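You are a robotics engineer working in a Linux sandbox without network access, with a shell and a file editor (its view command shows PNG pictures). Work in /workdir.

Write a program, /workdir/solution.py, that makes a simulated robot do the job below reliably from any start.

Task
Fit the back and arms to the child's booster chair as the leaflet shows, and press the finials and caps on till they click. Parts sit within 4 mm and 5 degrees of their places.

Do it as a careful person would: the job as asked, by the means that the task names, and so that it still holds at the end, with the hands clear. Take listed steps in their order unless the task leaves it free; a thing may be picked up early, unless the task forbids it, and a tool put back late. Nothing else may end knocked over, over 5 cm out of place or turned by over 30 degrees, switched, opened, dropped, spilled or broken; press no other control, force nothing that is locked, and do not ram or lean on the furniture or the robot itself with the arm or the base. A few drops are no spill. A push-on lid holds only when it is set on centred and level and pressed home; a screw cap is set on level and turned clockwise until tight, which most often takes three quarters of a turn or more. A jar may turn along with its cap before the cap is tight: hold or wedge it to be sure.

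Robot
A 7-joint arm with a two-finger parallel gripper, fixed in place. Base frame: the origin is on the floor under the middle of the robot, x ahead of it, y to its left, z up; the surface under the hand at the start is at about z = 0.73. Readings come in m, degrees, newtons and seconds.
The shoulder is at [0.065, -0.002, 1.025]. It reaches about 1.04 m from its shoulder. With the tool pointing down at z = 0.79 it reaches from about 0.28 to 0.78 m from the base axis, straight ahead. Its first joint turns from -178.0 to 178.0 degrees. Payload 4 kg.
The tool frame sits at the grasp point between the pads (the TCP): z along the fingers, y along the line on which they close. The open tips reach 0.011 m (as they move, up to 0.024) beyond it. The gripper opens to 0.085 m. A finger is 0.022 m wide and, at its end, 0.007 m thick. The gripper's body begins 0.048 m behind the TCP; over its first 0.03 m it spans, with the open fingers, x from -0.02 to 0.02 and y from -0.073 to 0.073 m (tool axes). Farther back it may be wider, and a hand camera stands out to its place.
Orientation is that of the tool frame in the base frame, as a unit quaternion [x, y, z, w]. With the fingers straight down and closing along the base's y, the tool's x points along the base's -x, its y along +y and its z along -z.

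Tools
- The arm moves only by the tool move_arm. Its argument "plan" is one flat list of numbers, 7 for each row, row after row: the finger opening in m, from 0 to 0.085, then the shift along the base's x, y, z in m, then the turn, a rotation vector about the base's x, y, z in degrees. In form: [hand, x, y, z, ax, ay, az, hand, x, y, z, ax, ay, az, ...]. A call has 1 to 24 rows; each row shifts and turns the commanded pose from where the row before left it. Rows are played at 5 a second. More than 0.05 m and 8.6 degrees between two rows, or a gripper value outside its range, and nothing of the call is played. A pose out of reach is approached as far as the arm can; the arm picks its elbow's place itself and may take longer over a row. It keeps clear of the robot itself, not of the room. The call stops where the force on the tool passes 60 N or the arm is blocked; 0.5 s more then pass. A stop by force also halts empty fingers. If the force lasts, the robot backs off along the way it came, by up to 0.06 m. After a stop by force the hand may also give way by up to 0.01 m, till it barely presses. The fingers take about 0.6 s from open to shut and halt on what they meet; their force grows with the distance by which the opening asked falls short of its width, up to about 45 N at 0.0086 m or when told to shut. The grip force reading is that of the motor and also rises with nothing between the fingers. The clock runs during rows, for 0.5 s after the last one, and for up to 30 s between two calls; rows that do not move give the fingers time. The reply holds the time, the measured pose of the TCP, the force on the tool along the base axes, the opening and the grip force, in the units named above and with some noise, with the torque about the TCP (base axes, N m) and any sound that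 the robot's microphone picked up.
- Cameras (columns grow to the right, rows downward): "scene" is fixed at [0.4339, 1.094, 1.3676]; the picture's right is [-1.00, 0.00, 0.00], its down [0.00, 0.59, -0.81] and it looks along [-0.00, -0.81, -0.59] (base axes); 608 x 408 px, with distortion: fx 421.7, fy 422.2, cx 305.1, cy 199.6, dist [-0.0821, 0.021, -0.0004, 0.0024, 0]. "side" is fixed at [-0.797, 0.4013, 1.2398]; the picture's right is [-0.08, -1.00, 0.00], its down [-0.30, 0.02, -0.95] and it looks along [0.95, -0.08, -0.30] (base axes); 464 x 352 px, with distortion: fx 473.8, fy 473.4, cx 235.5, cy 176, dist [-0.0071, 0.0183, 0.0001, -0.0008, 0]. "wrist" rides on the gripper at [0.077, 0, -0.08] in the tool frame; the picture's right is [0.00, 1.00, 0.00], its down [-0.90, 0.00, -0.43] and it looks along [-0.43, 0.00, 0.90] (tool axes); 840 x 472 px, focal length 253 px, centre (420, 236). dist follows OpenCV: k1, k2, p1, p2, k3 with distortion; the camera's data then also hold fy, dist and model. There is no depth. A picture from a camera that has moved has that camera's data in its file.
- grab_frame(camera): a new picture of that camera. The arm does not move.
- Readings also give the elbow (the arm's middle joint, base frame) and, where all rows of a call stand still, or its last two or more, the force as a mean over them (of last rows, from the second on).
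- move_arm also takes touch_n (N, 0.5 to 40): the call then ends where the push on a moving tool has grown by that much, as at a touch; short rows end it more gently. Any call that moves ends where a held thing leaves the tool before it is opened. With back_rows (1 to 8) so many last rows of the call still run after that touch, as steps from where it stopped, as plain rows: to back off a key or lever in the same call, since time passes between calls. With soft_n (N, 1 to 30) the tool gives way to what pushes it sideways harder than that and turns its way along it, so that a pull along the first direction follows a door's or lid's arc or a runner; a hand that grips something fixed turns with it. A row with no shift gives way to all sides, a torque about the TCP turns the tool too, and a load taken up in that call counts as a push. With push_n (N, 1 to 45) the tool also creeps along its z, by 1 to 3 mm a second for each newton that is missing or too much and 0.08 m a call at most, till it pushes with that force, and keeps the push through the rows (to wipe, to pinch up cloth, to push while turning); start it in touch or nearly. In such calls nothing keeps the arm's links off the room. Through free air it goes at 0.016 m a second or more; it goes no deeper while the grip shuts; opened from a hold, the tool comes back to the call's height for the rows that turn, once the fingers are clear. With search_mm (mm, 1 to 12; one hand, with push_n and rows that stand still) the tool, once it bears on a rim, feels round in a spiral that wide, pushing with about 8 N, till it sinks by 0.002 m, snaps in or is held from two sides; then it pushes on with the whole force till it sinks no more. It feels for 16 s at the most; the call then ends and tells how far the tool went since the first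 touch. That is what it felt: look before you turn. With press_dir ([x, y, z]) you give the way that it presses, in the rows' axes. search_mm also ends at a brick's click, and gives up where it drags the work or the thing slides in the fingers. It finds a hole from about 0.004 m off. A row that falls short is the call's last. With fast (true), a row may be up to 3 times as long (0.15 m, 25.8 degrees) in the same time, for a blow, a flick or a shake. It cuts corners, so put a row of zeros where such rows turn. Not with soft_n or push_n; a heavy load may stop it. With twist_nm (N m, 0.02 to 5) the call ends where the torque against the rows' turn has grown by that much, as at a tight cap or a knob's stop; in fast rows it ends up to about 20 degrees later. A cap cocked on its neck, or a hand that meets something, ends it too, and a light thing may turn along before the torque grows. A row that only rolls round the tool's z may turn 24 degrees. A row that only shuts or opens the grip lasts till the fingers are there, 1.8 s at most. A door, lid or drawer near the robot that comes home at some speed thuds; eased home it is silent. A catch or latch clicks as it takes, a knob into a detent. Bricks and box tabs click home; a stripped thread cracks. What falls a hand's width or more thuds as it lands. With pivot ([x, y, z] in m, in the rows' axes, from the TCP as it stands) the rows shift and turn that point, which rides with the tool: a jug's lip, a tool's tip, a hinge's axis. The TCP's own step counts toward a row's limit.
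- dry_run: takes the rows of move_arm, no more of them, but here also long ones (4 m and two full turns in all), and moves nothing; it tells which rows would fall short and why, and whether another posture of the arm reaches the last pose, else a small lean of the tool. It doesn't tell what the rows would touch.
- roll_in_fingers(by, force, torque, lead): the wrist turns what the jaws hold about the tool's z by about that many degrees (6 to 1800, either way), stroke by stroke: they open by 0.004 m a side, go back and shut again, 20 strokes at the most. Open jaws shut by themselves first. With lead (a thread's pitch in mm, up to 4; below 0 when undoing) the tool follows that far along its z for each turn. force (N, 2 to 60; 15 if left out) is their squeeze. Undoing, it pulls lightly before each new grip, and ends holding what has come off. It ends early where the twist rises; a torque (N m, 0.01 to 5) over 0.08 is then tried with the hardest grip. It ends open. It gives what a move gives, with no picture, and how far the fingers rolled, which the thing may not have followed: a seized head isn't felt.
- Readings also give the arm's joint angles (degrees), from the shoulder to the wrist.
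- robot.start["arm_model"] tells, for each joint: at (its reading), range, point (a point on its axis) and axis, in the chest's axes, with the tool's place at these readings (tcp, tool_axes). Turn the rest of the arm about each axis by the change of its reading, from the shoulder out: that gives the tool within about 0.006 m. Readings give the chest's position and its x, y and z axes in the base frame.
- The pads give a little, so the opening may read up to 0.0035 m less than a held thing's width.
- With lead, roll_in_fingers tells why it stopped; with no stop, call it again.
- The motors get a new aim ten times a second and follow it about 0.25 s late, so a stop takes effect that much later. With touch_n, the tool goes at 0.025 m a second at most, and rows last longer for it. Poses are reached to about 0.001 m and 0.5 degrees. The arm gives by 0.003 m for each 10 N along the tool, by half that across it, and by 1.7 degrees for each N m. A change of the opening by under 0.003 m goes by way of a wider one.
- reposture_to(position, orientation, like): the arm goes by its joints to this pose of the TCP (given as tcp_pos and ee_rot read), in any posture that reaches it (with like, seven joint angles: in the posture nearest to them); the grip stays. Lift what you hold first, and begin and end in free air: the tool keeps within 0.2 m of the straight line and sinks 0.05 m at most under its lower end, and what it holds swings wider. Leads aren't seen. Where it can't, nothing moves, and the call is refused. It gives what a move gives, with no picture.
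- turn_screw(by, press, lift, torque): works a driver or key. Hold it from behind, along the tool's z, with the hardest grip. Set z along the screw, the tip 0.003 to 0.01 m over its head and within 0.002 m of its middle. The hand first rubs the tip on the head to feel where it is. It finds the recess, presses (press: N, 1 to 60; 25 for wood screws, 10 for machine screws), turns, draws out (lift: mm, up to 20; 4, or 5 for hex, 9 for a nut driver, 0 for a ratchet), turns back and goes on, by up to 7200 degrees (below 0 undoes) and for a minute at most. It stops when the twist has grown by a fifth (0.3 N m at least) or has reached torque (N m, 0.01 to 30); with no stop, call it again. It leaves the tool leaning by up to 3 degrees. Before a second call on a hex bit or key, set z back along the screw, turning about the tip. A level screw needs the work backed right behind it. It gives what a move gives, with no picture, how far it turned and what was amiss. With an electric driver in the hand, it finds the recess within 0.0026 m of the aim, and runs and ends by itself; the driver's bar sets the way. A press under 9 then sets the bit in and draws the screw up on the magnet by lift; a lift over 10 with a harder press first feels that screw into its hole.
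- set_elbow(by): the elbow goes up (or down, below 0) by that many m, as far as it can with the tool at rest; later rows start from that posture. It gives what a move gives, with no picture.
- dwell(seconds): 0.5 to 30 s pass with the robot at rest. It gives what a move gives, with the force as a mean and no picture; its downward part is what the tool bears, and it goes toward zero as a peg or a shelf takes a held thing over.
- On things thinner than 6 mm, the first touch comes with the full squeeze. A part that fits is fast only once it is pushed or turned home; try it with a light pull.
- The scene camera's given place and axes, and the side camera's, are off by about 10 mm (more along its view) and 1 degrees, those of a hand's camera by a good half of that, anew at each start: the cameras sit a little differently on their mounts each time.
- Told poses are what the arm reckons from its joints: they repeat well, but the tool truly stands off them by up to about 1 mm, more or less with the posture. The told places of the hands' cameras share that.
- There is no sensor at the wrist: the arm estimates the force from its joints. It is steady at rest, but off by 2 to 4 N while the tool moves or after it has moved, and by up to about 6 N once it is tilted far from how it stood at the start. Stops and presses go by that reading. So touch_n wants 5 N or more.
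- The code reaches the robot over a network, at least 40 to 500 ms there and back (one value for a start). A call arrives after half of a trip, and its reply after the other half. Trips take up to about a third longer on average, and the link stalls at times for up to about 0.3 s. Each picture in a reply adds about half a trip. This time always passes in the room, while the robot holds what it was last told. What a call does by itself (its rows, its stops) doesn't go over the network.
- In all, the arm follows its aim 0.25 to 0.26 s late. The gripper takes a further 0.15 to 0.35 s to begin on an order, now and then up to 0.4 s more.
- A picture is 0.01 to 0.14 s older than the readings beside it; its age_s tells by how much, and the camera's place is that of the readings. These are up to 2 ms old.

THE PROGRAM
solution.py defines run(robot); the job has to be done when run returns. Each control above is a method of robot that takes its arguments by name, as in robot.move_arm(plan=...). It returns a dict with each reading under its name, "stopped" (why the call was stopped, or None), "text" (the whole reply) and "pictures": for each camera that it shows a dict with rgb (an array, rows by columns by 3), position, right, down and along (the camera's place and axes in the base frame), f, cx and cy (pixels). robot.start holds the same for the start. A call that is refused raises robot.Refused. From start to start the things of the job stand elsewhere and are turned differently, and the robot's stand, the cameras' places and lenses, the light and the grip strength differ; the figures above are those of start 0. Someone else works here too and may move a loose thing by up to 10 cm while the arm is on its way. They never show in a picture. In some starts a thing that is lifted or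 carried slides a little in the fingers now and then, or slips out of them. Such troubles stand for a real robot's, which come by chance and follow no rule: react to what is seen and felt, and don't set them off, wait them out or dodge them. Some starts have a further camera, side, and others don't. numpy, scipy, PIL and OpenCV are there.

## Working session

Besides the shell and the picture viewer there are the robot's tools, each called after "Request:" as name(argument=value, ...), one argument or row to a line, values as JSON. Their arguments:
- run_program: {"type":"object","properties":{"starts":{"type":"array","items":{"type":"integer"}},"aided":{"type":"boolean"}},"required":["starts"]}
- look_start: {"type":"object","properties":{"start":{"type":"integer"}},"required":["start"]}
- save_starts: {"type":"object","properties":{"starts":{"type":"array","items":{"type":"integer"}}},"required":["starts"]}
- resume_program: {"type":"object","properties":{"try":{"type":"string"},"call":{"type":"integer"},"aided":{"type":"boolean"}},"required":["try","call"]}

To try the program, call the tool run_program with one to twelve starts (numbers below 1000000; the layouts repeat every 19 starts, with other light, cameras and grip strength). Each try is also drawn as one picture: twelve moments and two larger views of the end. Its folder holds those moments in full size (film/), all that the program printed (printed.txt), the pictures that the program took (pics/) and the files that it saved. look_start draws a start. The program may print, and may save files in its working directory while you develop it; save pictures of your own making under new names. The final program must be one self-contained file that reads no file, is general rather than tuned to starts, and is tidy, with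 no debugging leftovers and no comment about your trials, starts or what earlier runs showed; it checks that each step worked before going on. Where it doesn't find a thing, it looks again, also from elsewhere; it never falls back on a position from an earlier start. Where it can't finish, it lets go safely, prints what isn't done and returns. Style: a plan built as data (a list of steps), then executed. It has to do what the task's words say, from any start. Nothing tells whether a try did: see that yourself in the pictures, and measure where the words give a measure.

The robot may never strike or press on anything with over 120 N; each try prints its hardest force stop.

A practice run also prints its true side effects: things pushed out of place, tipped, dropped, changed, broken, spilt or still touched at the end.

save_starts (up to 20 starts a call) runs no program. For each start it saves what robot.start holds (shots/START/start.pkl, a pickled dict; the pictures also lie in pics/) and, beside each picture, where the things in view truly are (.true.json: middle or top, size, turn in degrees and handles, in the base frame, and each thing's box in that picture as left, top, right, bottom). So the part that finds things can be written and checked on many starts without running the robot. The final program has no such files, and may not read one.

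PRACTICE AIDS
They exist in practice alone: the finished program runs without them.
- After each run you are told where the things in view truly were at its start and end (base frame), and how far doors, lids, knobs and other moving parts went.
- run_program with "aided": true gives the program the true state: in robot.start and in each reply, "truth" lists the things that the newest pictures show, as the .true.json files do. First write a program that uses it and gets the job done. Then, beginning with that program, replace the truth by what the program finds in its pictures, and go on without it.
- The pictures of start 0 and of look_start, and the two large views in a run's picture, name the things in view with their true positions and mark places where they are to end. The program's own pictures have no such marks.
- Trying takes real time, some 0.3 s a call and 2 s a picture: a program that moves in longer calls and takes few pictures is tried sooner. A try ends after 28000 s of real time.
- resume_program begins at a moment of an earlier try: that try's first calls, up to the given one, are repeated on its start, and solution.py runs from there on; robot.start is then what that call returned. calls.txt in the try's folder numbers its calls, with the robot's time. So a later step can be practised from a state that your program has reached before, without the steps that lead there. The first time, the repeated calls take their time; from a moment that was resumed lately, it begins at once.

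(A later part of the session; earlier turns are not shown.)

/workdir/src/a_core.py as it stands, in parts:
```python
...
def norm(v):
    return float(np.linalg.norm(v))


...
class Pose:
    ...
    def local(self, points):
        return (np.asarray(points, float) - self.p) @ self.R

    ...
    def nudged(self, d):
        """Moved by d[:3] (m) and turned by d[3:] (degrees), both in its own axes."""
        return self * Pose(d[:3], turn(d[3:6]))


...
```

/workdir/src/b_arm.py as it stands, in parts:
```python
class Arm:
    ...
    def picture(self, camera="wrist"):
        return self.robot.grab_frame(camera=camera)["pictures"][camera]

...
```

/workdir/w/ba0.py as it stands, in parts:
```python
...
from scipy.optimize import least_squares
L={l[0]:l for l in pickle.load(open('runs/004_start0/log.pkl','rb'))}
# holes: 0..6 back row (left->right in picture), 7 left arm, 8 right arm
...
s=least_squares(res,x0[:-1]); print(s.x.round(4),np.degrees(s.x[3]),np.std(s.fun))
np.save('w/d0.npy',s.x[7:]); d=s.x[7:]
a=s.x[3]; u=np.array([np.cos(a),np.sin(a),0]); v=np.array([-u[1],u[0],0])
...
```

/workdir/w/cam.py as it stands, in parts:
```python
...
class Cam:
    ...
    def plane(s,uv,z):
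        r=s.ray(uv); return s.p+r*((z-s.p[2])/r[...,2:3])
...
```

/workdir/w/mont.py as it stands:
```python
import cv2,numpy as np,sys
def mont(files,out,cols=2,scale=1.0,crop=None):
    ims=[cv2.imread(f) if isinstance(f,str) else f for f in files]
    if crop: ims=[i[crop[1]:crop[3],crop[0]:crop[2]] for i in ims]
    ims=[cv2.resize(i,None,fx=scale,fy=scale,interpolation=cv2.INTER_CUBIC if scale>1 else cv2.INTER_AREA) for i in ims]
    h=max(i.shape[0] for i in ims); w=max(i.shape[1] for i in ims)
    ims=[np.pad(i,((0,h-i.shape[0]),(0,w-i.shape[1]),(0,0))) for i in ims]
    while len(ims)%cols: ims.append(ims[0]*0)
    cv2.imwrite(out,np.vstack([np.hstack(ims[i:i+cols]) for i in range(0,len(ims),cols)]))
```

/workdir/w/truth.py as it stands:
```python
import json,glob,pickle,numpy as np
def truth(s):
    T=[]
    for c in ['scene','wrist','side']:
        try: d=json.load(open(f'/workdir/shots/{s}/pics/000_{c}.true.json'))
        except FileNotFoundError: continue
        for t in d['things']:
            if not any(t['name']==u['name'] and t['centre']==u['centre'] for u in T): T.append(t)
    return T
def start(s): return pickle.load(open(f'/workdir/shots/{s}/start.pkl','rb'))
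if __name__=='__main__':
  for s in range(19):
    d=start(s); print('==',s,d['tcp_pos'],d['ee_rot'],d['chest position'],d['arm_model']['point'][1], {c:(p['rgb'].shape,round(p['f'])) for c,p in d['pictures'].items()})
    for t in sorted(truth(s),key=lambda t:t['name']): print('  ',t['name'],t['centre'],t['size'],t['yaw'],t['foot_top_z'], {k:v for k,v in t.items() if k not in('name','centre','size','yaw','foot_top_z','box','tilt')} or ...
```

```bash
cd /workdir; cat > src/c_view.py <<'E'


# --------------------------------------------------------------------------- pictures

class View:
    """A picture and its camera; mount is how the camera truly sits relative to its told place."""

    def __init__(self, picture, mount=None, tool=None, gap=None):
        self.rgb = np.asarray(picture["rgb"])
        axes = np.column_stack([picture["right"], picture["down"], picture["along"]])
        self.told = Pose(picture["position"], Rotation.from_matrix(axes).as_matrix())
        self.focal = np.array([picture["f"], picture.get("fy", picture["f"])], float)
        self.middle = np.array([picture["cx"], picture["cy"]], float) - 0.5
        self.dist = np.array(picture["dist"], float) if "dist" in picture else None
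        self.tool, self.gap = tool, gap
        self.remount(np.zeros(6) if mount is None else mount)
        self.log = np.log(cv2.GaussianBlur(self.rgb.astype(np.float32), (0, 0), 0.6) + 8.0)
        self.free = np.ones(self.rgb.shape[:2], np.float32)
        if tool is not None:
            self.hide(tool(hand_outline(gap)))

    def remount(self, mount):
        self.pose = self.told.nudged(mount)

    def hide(self, solids, margin=5):
        """Marks the pixels that these convex solids (lists of corners) cover."""
        for corners in solids:
            hull = cv2.convexHull(np.clip(self.pixels(corners), -3000, 3000).astype(np.int32))
            cv2.fillConvexPoly(self.free, hull, 0.0)
            cv2.polylines(self.free, [hull], True, 0.0, 2 * margin + 1)

    def pixels(self, points, pose=None):
        c = (pose or self.pose).local(points)
        xy = c[..., :2] / np.maximum(c[..., 2:], 1e-3)
        if self.dist is not None:
            k1, k2, p1, p2, k3 = self.dist
            x, y = xy[..., 0], xy[..., 1]
            r2 = np.minimum(x * x + y * y, 1.5)
            xy = xy * (1 + r2 * (k1 + r2 * (k2 + r2 * k3)))[..., None] + np.stack(
                [2 * p1 * x * y + p2 * (r2 + 2 * x * x), p1 * (r2 + 2 * y * y) + 2 * p2 * x * y], -1)
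        return xy * self.focal + self.middle

    def rays(self, pixels):
        xy = (np.asarray(pixels, float) - self.middle) / self.focal
        return np.concatenate([xy, np.ones(xy.shape[:-1] + (1,))], -1) @ self.pose.R.T

    def on_plane(self, pixels, z):
        rays = self.rays(pixels)
        return self.pose.p + rays * (z - self.pose.p[2]) / rays[..., 2:]

    @staticmethod
    def sample(image, pixels, outside=cv2.BORDER_REPLICATE):
        flat = np.clip(pixels, -1e4, 1e4).reshape(-1, 2).astype(np.float32)
        grid = np.concatenate([flat, np.zeros((-len(flat) % 512, 2), np.float32)]).reshape(-1, 512, 2)
        values = cv2.remap(image, grid, None, cv2.INTER_LINEAR, borderMode=outside)
        return values.reshape((-1,) + image.shape[2:])[:len(flat)].reshape(pixels.shape[:-1] + image.shape[2:])

    def shows(self, pixels):
        return self.sample(self.free, pixels, cv2.BORDER_CONSTANT) > 0.99

    def colours(self, points):
        """Log colours at these places, and whether each is in sight."""
        pixels = self.pixels(points)
        return self.sample(self.log, pixels), self.shows(pixels)


class Chart:
    """A square grid of places on a level plane."""

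    def __init__(self, middle, half, cell):
        self.cell, self.corner = cell, np.asarray(middle[:2], float) - half
        steps = np.arange(int(2 * half / cell) + 1) * cell
        self.xy = np.stack(np.meshgrid(steps, steps), -1) + self.corner

    def points(self, z):
        return np.dstack([self.xy, np.full(self.xy.shape[:2], z)])

    def index(self, points):
        return (np.asarray(points)[..., :2] - self.corner) / self.cell


def box_corners(low, high):
    return np.array([[x, y, z] for x in (low[0], high[0]) for y in (low[1], high[1]) for z in (low[2], high[2])])


def fingertip(gap):
    """How far the fingertips stand beyond the TCP at this opening."""
    return float(np.interp(gap, [0.0, 0.02, 0.04, 0.06, 0.085], [0.0243, 0.0238, 0.022, 0.0185, 0.011]))


def hand_outline(gap):
    """The gripper as a few convex solids in the tool's axes."""
    tip, inner = fingertip(gap), gap / 2
    solids = [box_corners((-0.021, -0.06, -0.075), (0.021, 0.06, -0.046))]
    for side in (-1, 1):
        solids.append(box_corners((-0.011, side * inner, tip - 0.038), (0.011, side * (inner + 0.009), tip)))
        knuckle = box_corners((-0.019, side * 0.01, -0.07), (0.019, side * 0.075, -0.06))
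        joint = box_corners((-0.019, side * (inner + 0.002), tip - 0.05), (0.019, side * (inner + 0.03), tip - 0.034))
        solids.append(np.vstack([knuckle[::2], joint[1::2]]))
    return np.array(solids)
E
cat > w/lib.py <<'E'
import sys,glob,pickle,json,os,time
sys.path.insert(0,'/workdir/w')
from mont import mont
from truth import truth,start
SRC=sorted(glob.glob('/workdir/src/*.py'))
for _f in SRC: exec(compile(open(_f).read(),_f,'exec'))
def survey(s):
    f=sorted(glob.glob(f'/workdir/runs/0[01][08]_start{s}/log.pkl'))[-1]
    D=pickle.load(open(f,'rb'))
    return {l['name']:View(l['pic'],None,Pose(l['p'],l['R']),l['gap']) for l in D['log']},D['start']
SV=[12,13,7,8,9,11,14,15,16,2,5,17]
def tr(s,n): return [t for t in truth(s%19) if n in t['name']]
def bgr(l): return np.clip(np.exp(l)-8,0,255).astype(np.uint8)[...,::-1].copy()
E
python3 - <<'E'
import sys; sys.path.insert(0,'/workdir/w')
from lib import *
ims=[]
for s in SV:
    V,st=survey(s); C=Chart(tr(s,'seat')[0]['centre'],0.5,0.0022)
    acc=0;w=1e-6
    for k in 'ABC':
        c,m=V[k].colours(C.points(0.73)); d=np.linalg.norm(C.xy-V[k].pose.p[:2],axis=-1); ww=m*np.exp(-d/0.01)*1e15
        acc=acc+c*ww[...,None]; w=w+ww
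    im=bgr(acc/w[...,None]); 
    for r in (0.35,0.66): cv2.circle(im,tuple(C.index([0.06,0]).astype(int)),int(r/C.cell),(0,255,0),1)
    im=im[::-1].copy(); cv2.putText(im,str(s),(5,20),0,0.7,(0,255,255),2); ims.append(im)
mont(ims,'w/a.png',cols=4)
V,st=survey(16); ims=[]
for k in 'ABEG':
    v=V[k]; im=v.rgb[:,:,::-1].copy(); e=cv2.Canny((v.free*255).astype(np.uint8),50,100)>0; im[e]=(0,255,0); ims.append(im)
mont(ims,'w/b.png')
E
```

```text
(no output)
```

View /workdir/w/a.png

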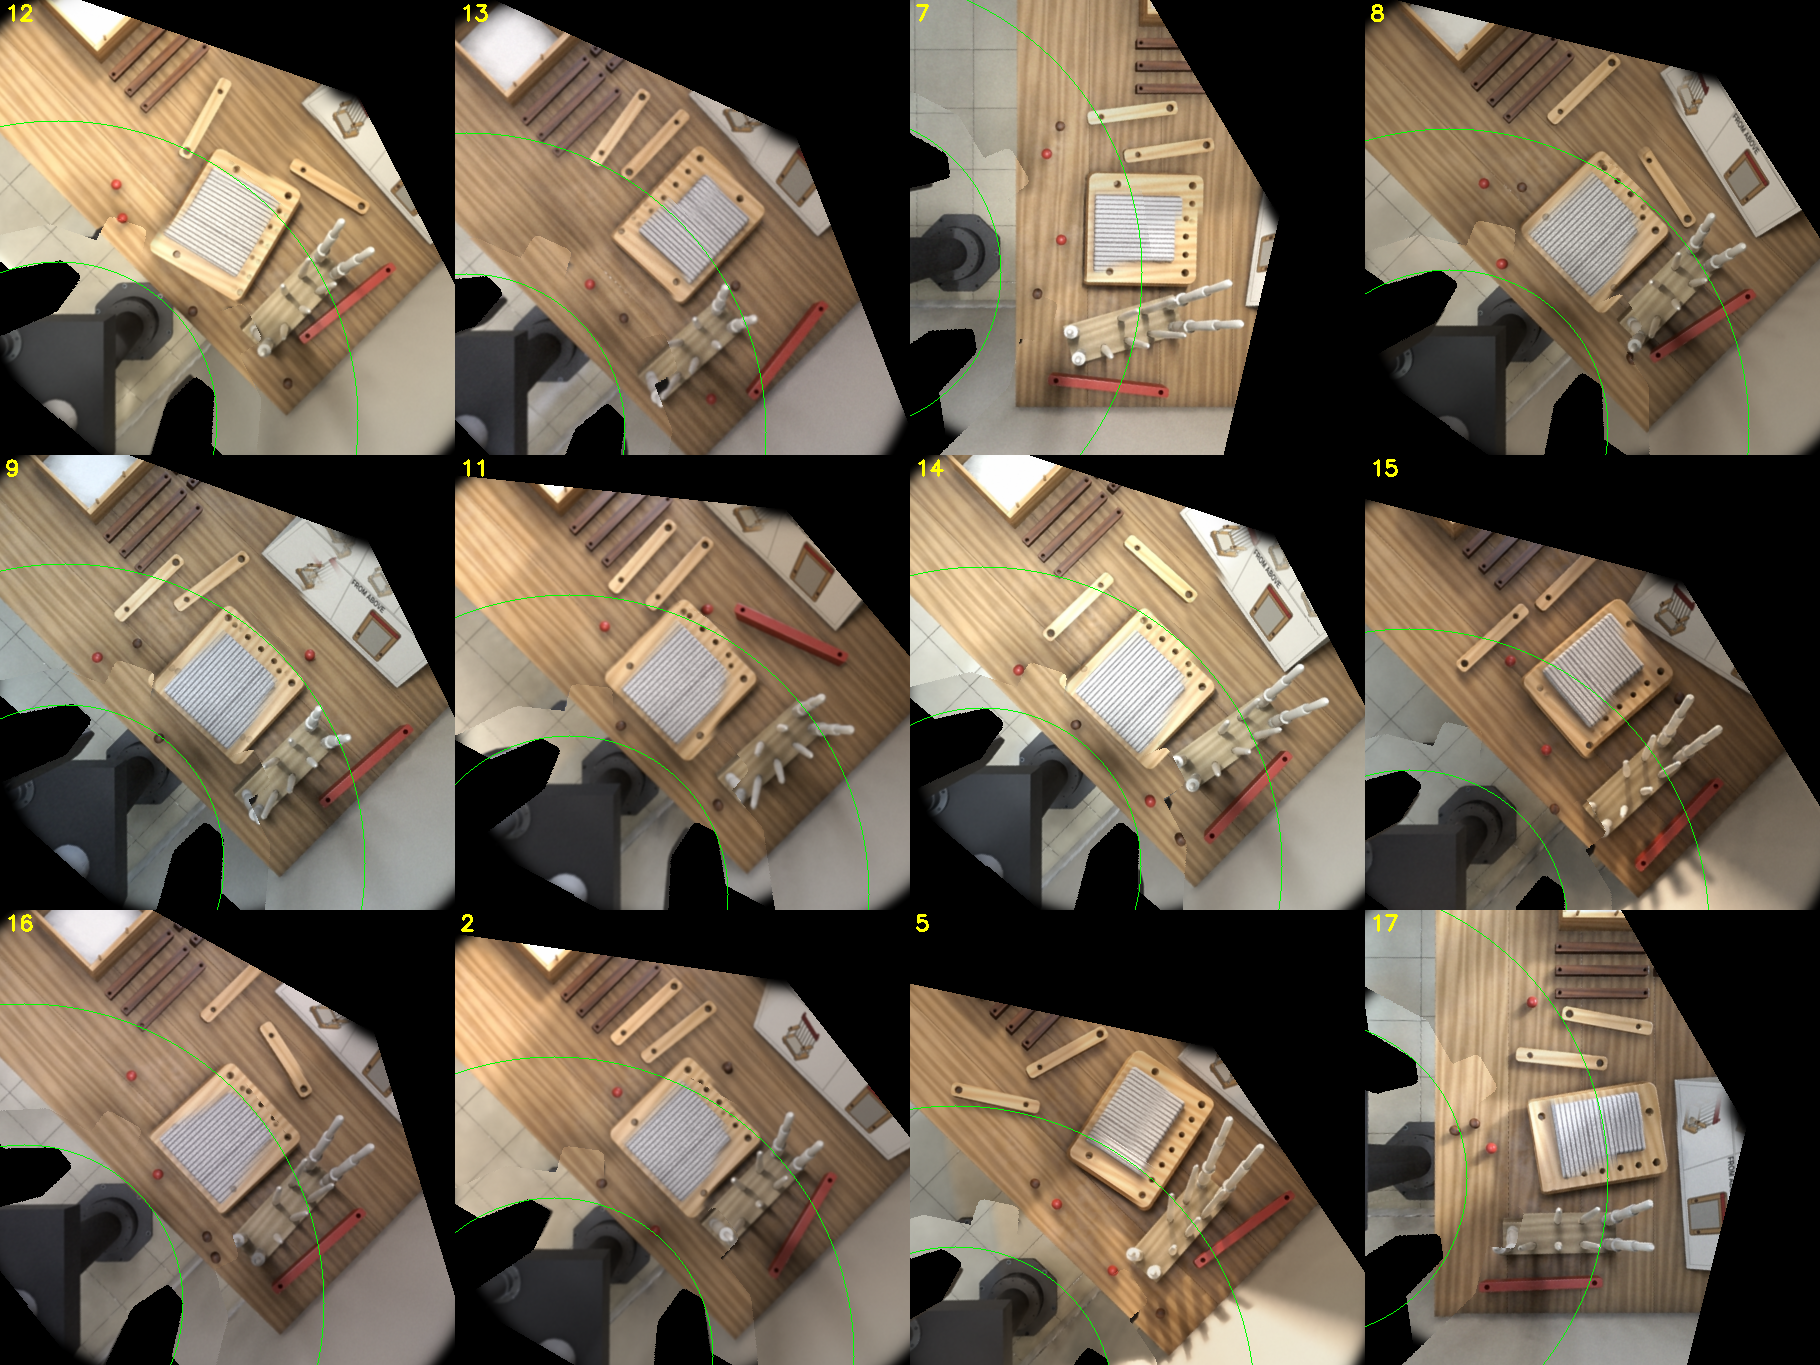

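View /workdir/w/b.png

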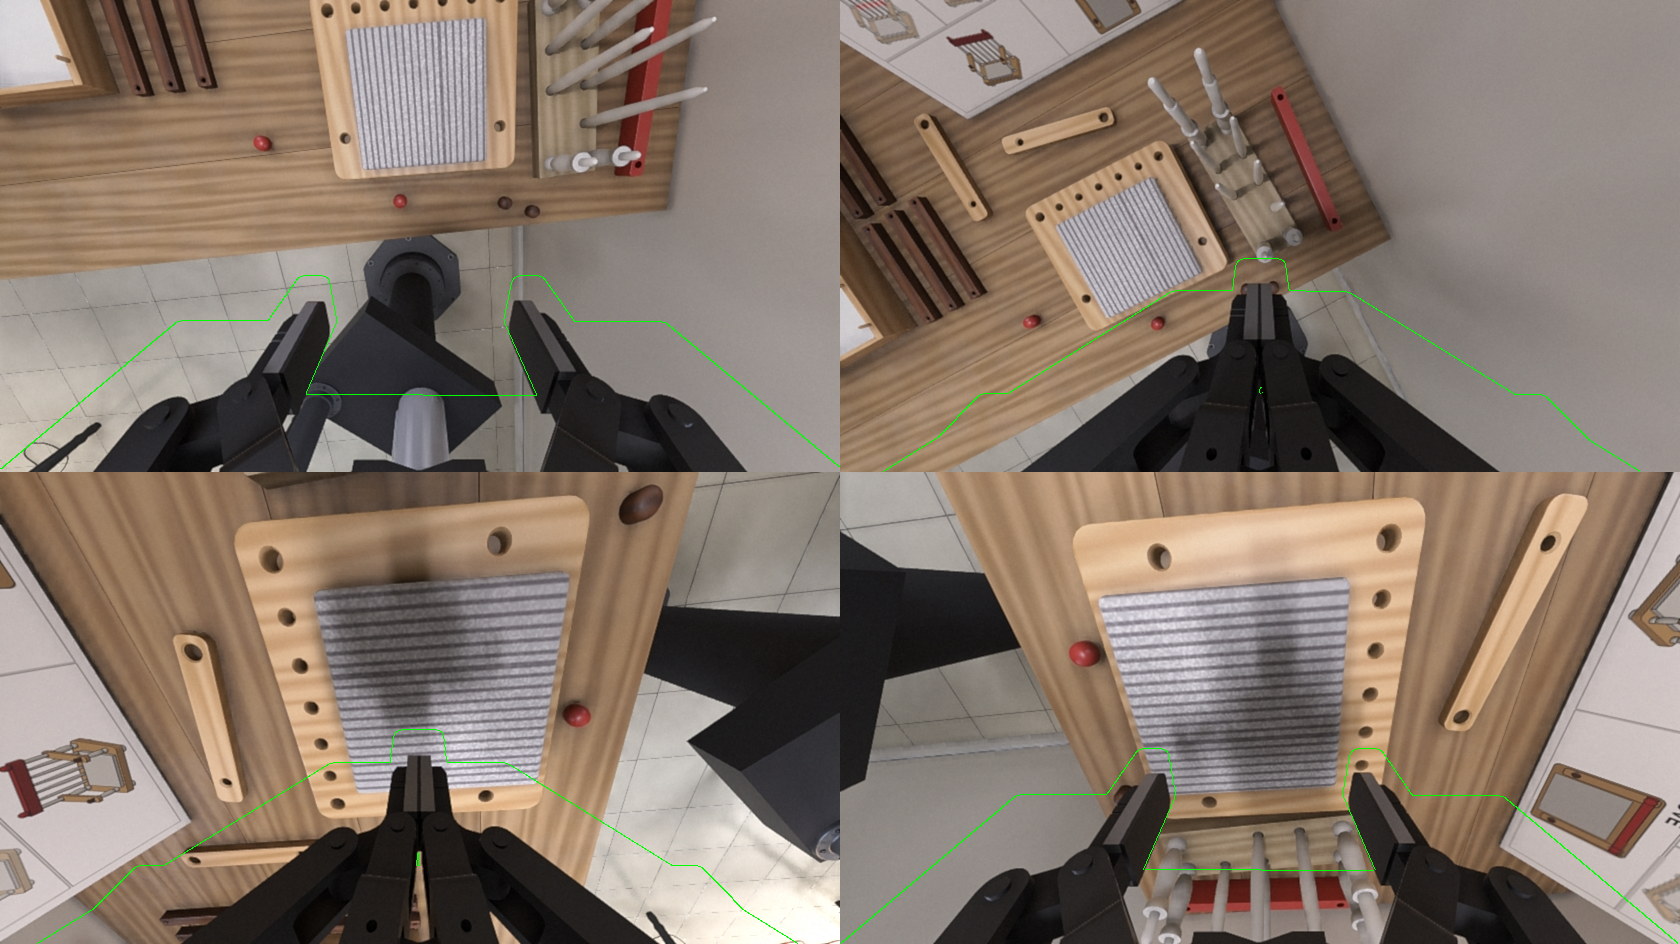

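```bash
cd /workdir
python3 - <<'E'
import sys; sys.path.insert(0,'/workdir/w')
from lib import *
ims=[]
for s in [7,17]:
    V,st=survey(s); C=Chart([0.35,-0.2],0.25,0.001)
    for z in (0.73,0.0):
        c,m=V['A'].colours(C.points(z)); im=bgr(c)
        for y in np.arange(-0.4,0,0.05):
            j=int(C.index([0,y])[1]); im[j,::6]=(0,255,255)
        im=im[::-1].copy()
        for y in np.arange(-0.4,0,0.05): cv2.putText(im,'%.2f'%y,(0,500-int(C.index([0,y])[1])),0,0.4,(0,255,255),1)
        ims.append(im)
L={l[0]:l for l in pickle.load(open('runs/004_start0/log.pkl','rb'))}
d=np.load('w/d0.npy'); d[3:]=np.degrees(d[3:]); l=L['rack1']; T=Pose(l[2],Rotation.from_quat(l[3]).as_matrix()); v=View(l[1],d)
def ony(uv,y):
    o=T.local(v.pose.p); r=v.rays(uv)@T.R; return (o+r*(y-o[1])/r[1]).round(4)
def onx(uv,x):
    o=T.local(v.pose.p); r=v.rays(uv)@T.R; return (o+r*(x-o[0])/r[0]).round(4)
print('tipL',onx([326,284],0.011),'tipR',onx([527,283],0.011),'far tip',ony([335,316],-.0425),'pad end',onx([283,361],0.011), 'palm',onx([369,438],0.0195),onx([508,437],0.0195))
print('link',onx([170,385],0.0135),onx([245,352],0.0135),onx([70,470],0.0135),onx([222,400],0.0195))
mont(ims,'w/a.png',cols=4,scale=0.9)
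im=st['pictures']['scene']['rgb']
a=start(7)['pictures']['scene']['rgb'][0:170,350:550,::-1]; b=start(0)['pictures']['scene']['rgb'][0:170,330:530,::-1]; c=start(2)['pictures']['scene']['rgb'][0:170,300:500,::-1]; e=start(0)['pictures']['side']['rgb'][0:170,100:300,::-1]
mont([a,b,c,e],'w/b.png',cols=4,scale=2.25)
mont([cv2.imread('w/a.png'),cv2.imread('w/b.png')],'w/a.png',cols=1)
E
```

```text
tipL [ 0.011  -0.0434  0.0082] tipR [0.011  0.0419 0.0083] far tip [-0.0075 -0.0425  0.0091] pad end [ 0.011  -0.0437 -0.029 ] palm [ 0.0195 -0.0139 -0.0528] [ 0.0195  0.0129 -0.0528]
link [ 0.0135 -0.0676 -0.0378] [ 0.0135 -0.0546 -0.0279] [ 0.0135 -0.0718 -0.0549] [ 0.0195 -0.0471 -0.0454]
```

View /workdir/w/a.png

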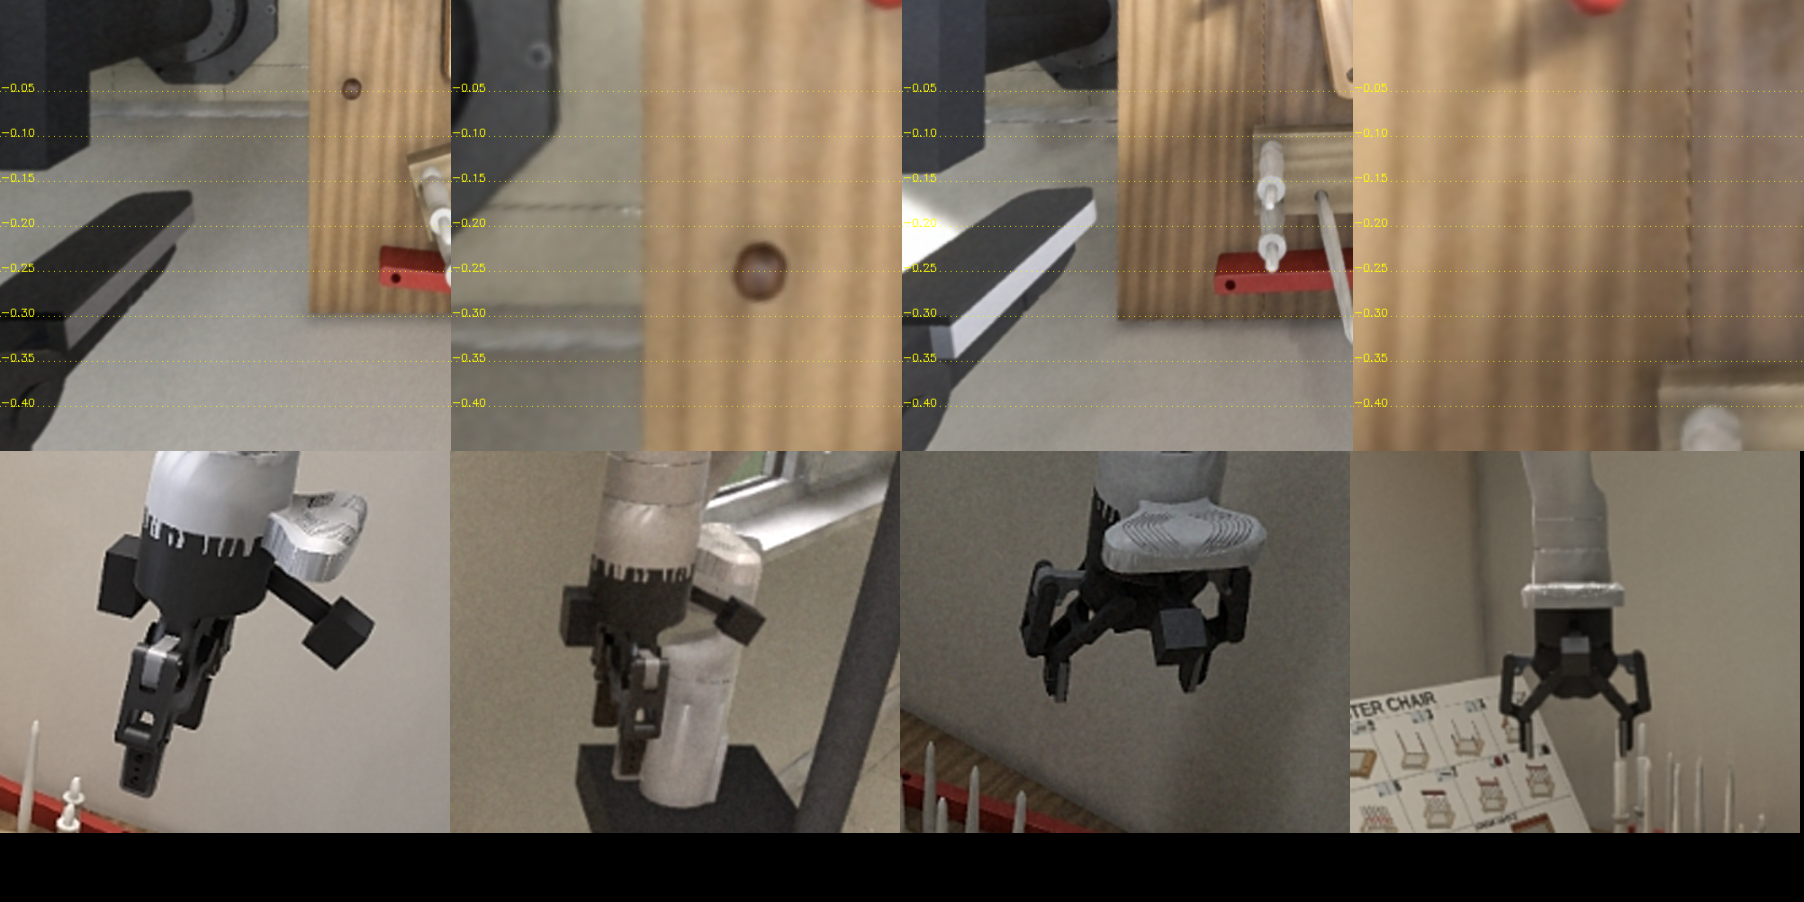

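```bash
cd /workdir && ls && ls src w runs | head -100
```

```text
pics
runs
shots
solution.py
src
start0
w
runs:
002_start7
003_start0
004_start0
005_start5
006_start5
007_start5
008_start12
008_start17
008_start5
009_start12
009_start13
010_start11
010_start12
010_start13
010_start14
010_start15
010_start16
010_start2
010_start7
010_start8
010_start9

src:
a_core.py
b_arm.py
c_view.py

w:
a.png
b.png
ba0.py
base0.py
cam.py
d0.npy
lib.py
m_scene_0.png
m_scene_18.png
m_scene_9.png
m_wrist_0.png
m_wrist_12.png
m_wrist_18.png
m_wrist_6.png
mont.py
reach.py
survey.py
t.py
truth.py
```

```bash
cd /workdir && cat src/a_core.py src/b_arm.py src/c_view.py
```

```text
import cv2
import numpy as np
from scipy import ndimage
from scipy.optimize import least_squares, minimize
from scipy.spatial.transform import Rotation

UP = np.array([0.0, 0.0, 1.0])


class Trouble(Exception):
    """A step did not work out."""


# --------------------------------------------------------------------------- geometry

def heading(degrees):
    a = np.radians(degrees)
    return np.array([np.cos(a), np.sin(a), 0.0])


def bearing(v):
    return float(np.degrees(np.arctan2(v[1], v[0])))


def wrap(degrees):
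    return (degrees + 180.0) % 360.0 - 180.0


def norm(v):
    return float(np.linalg.norm(v))


def unit(v):
    return np.asarray(v, float) / norm(v)


def at_height(p, z):
    return np.array([p[0], p[1], z], float)


def turn(vector):
    """Rotation matrix of a rotation vector in degrees."""
    return cv2.Rodrigues(np.radians(np.asarray(vector, float)))[0]


def turn_between(a, b):
    """Rotation vector (degrees, base axes) that takes orientation a to b."""
    return Rotation.from_matrix(b @ a.T).as_rotvec(degrees=True)


def hand(yaw, pitch=0.0, roll=0.0):
    """Fingers down, camera toward yaw; pitch swings the tips to the camera's side, roll to tool y."""
    x = heading(yaw)
    return np.column_stack([x, np.cross(-UP, x), -UP]) @ turn([0, pitch, 0]) @ turn([-roll, 0, 0])


class Pose:
    def __init__(self, p, R=None):
        self.p = np.array(p, float)
        self.R = np.eye(3) if R is None else np.array(R, float)

    @classmethod
    def flat(cls, p, yaw):
        return cls(p, turn([0, 0, yaw]))

    @property
    def yaw(self):
        return bearing(self.R[:, 0])

    def __call__(self, points):
        return np.asarray(points, float) @ self.R.T + self.p

    def __mul__(self, other):
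        return Pose(self(other.p), self.R @ other.R)

    def inverse(self):
        return Pose(-self.R.T @ self.p, self.R.T)

    def local(self, points):
        return (np.asarray(points, float) - self.p) @ self.R

    def shifted(self, d):
        return Pose(self.p + d, self.R)

    def raised(self, dz):
        return self.shifted(dz * UP)

    def nudged(self, d):
        """Moved by d[:3] (m) and turned by d[3:] (degrees), both in its own axes."""
        return self * Pose(d[:3], turn(d[3:6]))


# --------------------------------------------------------------------------- the arm

class Kinematics:
    """The arm as shoulder, elbow and wrist, with the elbow straight up."""

    def __init__(self, start):
        model = start["arm_model"]
        points = np.array(model["point"]) + start["chest position"]
        self.shoulder = at_height(points[0], points[1][2])
        self.upper = norm(points[3] - points[1])
        self.fore = norm(points[5] - points[3])
        self.tool = norm(np.array(model["tcp"]) + start["chest position"] - points[5])

    def outward(self, p):
        return bearing(np.asarray(p)[:2] - self.shoulder[:2])

    def radius(self, p):
        return norm(np.asarray(p)[:2] - self.shoulder[:2])

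    def stretch(self, pose):
        return norm(pose.p - self.tool * pose.R[:, 2] - self.shoulder)

    def joints(self, pose):
        z = pose.R[:, 2]
        w = pose.p - self.tool * z - self.shoulder
        a, b = self.upper, self.fore
        bend = np.arccos(np.clip((w @ w - a * a - b * b) / (2 * a * b), -1, 1))
        lift = np.arctan2(np.hypot(w[0], w[1]), w[2]) - np.arctan2(b * np.sin(bend), a + b * np.cos(bend))
        out = heading(bearing(w))
        along = np.sin(lift + bend) * out + np.cos(lift + bend) * UP
        under = np.cos(lift + bend) * out - np.sin(lift + bend) * UP
        left = np.array([-out[1], out[0], 0.0])
        swivel = np.arctan2(-z @ left, z @ under)
        hinge = np.cos(swivel) * left + np.sin(swivel) * under
        spin = np.arctan2(pose.R[:, 0] @ hinge, -pose.R[:, 1] @ hinge)
        wrist = np.arccos(np.clip(z @ along, -1, 1))
        return np.array([bearing(w), *np.degrees([lift, 0.0, bend, swivel, wrist, spin])])

    def slack(self, pose):
        """How far the pose is from the nearest limit: 1 or more is easy, under 0 is not to be tried."""
        q = self.joints(pose)
        return min((self.upper + self.fore - 0.008 - self.stretch(pose)) / 0.03, (138 - q[3]) / 10,
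                   (q[5] - 12) / 12, (112 - q[5]) / 8, (100 - abs(q[4])) / 30, (160 - abs(q[6])) / 20)


class Arm:
    """Straight moves of the tool, with the commanded pose kept in step with the robot's."""

    def __init__(self, robot):
        self.robot = robot
        self.kin = Kinematics(robot.start)
        self.reply = robot.start
        self.aim = self.measured
        self.opening = min(robot.start["finger_gap"], 0.085)
        self.heard = []

    @property
    def measured(self):
        return Pose(self.reply["tcp_pos"], Rotation.from_quat(self.reply["ee_rot"]).as_matrix())

    @property
    def force(self):
        return np.array(self.reply.get("mean force", self.reply["force"]), float)

    @property
    def gap(self):
        return self.reply["finger_gap"]

    def note(self, reply):
        self.reply = reply
        self.heard += [line for line in reply["text"].splitlines() if line.startswith(("sound", "heard"))]

    def play(self, rows, **options):
        """Plays rows of (shift, turn); gives why it stopped early, or None."""
        for i in range(0, len(rows), 24):
            plan = [float(v) for row in rows[i:i + 24] for v in (self.opening, *row)]
            self.note(self.robot.move_arm(plan=plan, **options))
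            stop = self.reply["stopped"] or next((k for k in self.reply if k.startswith("out of reach")), None)
            if stop:
                self.aim = self.measured
                return stop
        return None

    def rows_through(self, poses, step, swing):
        rows, last = [], self.aim
        for pose in poses:
            shift, rotation = pose.p - last.p, turn_between(last.R, pose.R)
            count = int(max(1, np.ceil(norm(shift) / step - 1e-6), np.ceil(norm(rotation) / swing - 1e-6)))
            rows += [np.r_[shift, rotation] / count] * count
            last = pose
        return rows

    def move(self, *poses, step=0.04, swing=8.0, rest=0):
        rows = self.rows_through(poses, step, swing) + [np.zeros(6)] * rest
        self.aim = poses[-1]
        stop = self.play(rows)
        if stop:
            raise Trouble(f"the move ended early ({stop})")

    def feel(self, pose, newtons, step=0.004):
        """Moves toward the pose; True if it touched something on the way."""
        rows = self.rows_through([pose], step, 4.0)
        self.aim = pose
        return self.play(rows, touch_n=newtons) is not None

    def grip(self, opening, rest=2):
        self.opening = float(np.clip(opening, 0.0, 0.085))
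        self.play([np.zeros(6)] * (1 + rest))

    def trim(self, shift=0.0004, angle=0.15, tries=3):
        """Takes out what the tool lacks of its commanded pose."""
        for _ in range(tries):
            lack = np.r_[self.aim.p - self.measured.p, turn_between(self.measured.R, self.aim.R)]
            if norm(lack[:3]) < shift and norm(lack[3:]) < angle:
                break
            self.play([lack, np.zeros(6)])

    def reposture(self, pose):
        try:
            self.note(self.robot.reposture_to(position=pose.p.tolist(), like=self.kin.joints(pose).tolist(),
                                              orientation=Rotation.from_matrix(pose.R).as_quat().tolist()))
        except self.robot.Refused as refusal:
            raise Trouble(f"no way to change the posture ({refusal})") from None
        self.aim = self.measured if self.reply["stopped"] else pose

    def picture(self, camera="wrist"):
        return self.robot.grab_frame(camera=camera)["pictures"][camera]

    def around(self, outward, radius, z):
        return at_height(self.kin.shoulder + radius * heading(outward), z)

    def tidy_up(self, outward):
        """Draws the hand in, swings it to that side and only there unwinds the joints."""
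        now = self.kin.outward(self.aim.p)
        self.move(Pose(self.around(now, 0.33, 1.07), self.aim.R))
        self.note(self.robot.set_elbow(by=0.15))
        self.aim = self.measured
        first = self.aim.R
        self.move(*[Pose(self.around(now + a, 0.33, 1.07), turn([0, 0, a]) @ first)
                    for a in np.linspace(0, wrap(outward - now), 6)[1:]])
        self.reposture(Pose(self.around(outward, 0.33, 1.07), hand(outward)))


# --------------------------------------------------------------------------- pictures

class View:
    """A picture and its camera; mount is how the camera truly sits relative to its told place."""

    def __init__(self, picture, mount=None, tool=None, gap=None):
        self.rgb = np.asarray(picture["rgb"])
        axes = np.column_stack([picture["right"], picture["down"], picture["along"]])
        self.told = Pose(picture["position"], Rotation.from_matrix(axes).as_matrix())
        self.focal = np.array([picture["f"], picture.get("fy", picture["f"])], float)
        self.middle = np.array([picture["cx"], picture["cy"]], float) - 0.5
        self.dist = np.array(picture["dist"], float) if "dist" in picture else None
        self.tool, self.gap = tool, gap
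        self.remount(np.zeros(6) if mount is None else mount)
        self.log = np.log(cv2.GaussianBlur(self.rgb.astype(np.float32), (0, 0), 0.6) + 8.0)
        self.free = np.ones(self.rgb.shape[:2], np.float32)
        if tool is not None:
            self.hide(tool(hand_outline(gap)))

    def remount(self, mount):
        self.pose = self.told.nudged(mount)

    def hide(self, solids, margin=5):
        """Marks the pixels that these convex solids (lists of corners) cover."""
        for corners in solids:
            hull = cv2.convexHull(np.clip(self.pixels(corners), -3000, 3000).astype(np.int32))
            cv2.fillConvexPoly(self.free, hull, 0.0)
            cv2.polylines(self.free, [hull], True, 0.0, 2 * margin + 1)

    def pixels(self, points, pose=None):
        c = (pose or self.pose).local(points)
        xy = c[..., :2] / np.maximum(c[..., 2:], 1e-3)
        if self.dist is not None:
            k1, k2, p1, p2, k3 = self.dist
            x, y = xy[..., 0], xy[..., 1]
            r2 = np.minimum(x * x + y * y, 1.5)
            xy = xy * (1 + r2 * (k1 + r2 * (k2 + r2 * k3)))[..., None] + np.stack(
                [2 * p1 * x * y + p2 * (r2 + 2 * x * x), p1 * (r2 + 2 * y * y) + 2 * p2 * x * y], -1)
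        return xy * self.focal + self.middle

    def rays(self, pixels):
        xy = (np.asarray(pixels, float) - self.middle) / self.focal
        return np.concatenate([xy, np.ones(xy.shape[:-1] + (1,))], -1) @ self.pose.R.T

    def on_plane(self, pixels, z):
        rays = self.rays(pixels)
        return self.pose.p + rays * (z - self.pose.p[2]) / rays[..., 2:]

    @staticmethod
    def sample(image, pixels, outside=cv2.BORDER_REPLICATE):
        flat = np.clip(pixels, -1e4, 1e4).reshape(-1, 2).astype(np.float32)
        grid = np.concatenate([flat, np.zeros((-len(flat) % 512, 2), np.float32)]).reshape(-1, 512, 2)
        values = cv2.remap(image, grid, None, cv2.INTER_LINEAR, borderMode=outside)
        return values.reshape((-1,) + image.shape[2:])[:len(flat)].reshape(pixels.shape[:-1] + image.shape[2:])

    def shows(self, pixels):
        return self.sample(self.free, pixels, cv2.BORDER_CONSTANT) > 0.99

    def colours(self, points):
        """Log colours at these places, and whether each is in sight."""
        pixels = self.pixels(points)
        return self.sample(self.log, pixels), self.shows(pixels)


class Chart:
    """A square grid of places on a level plane."""

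    def __init__(self, middle, half, cell):
        self.cell, self.corner = cell, np.asarray(middle[:2], float) - half
        steps = np.arange(int(2 * half / cell) + 1) * cell
        self.xy = np.stack(np.meshgrid(steps, steps), -1) + self.corner

    def points(self, z):
        return np.dstack([self.xy, np.full(self.xy.shape[:2], z)])

    def index(self, points):
        return (np.asarray(points)[..., :2] - self.corner) / self.cell


def box_corners(low, high):
    return np.array([[x, y, z] for x in (low[0], high[0]) for y in (low[1], high[1]) for z in (low[2], high[2])])


def fingertip(gap):
    """How far the fingertips stand beyond the TCP at this opening."""
    return float(np.interp(gap, [0.0, 0.02, 0.04, 0.06, 0.085], [0.0243, 0.0238, 0.022, 0.0185, 0.011]))


def hand_outline(gap):
    """The gripper as a few convex solids in the tool's axes."""
    tip, inner = fingertip(gap), gap / 2
    solids = [box_corners((-0.021, -0.06, -0.075), (0.021, 0.06, -0.046))]
    for side in (-1, 1):
        solids.append(box_corners((-0.011, side * inner, tip - 0.038), (0.011, side * (inner + 0.009), tip)))
        knuckle = box_corners((-0.019, side * 0.01, -0.07), (0.019, side * 0.075, -0.06))
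        joint = box_corners((-0.019, side * (inner + 0.002), tip - 0.05), (0.019, side * (inner + 0.03), tip - 0.034))
        solids.append(np.vstack([knuckle[::2], joint[1::2]]))
    return np.array(solids)
```

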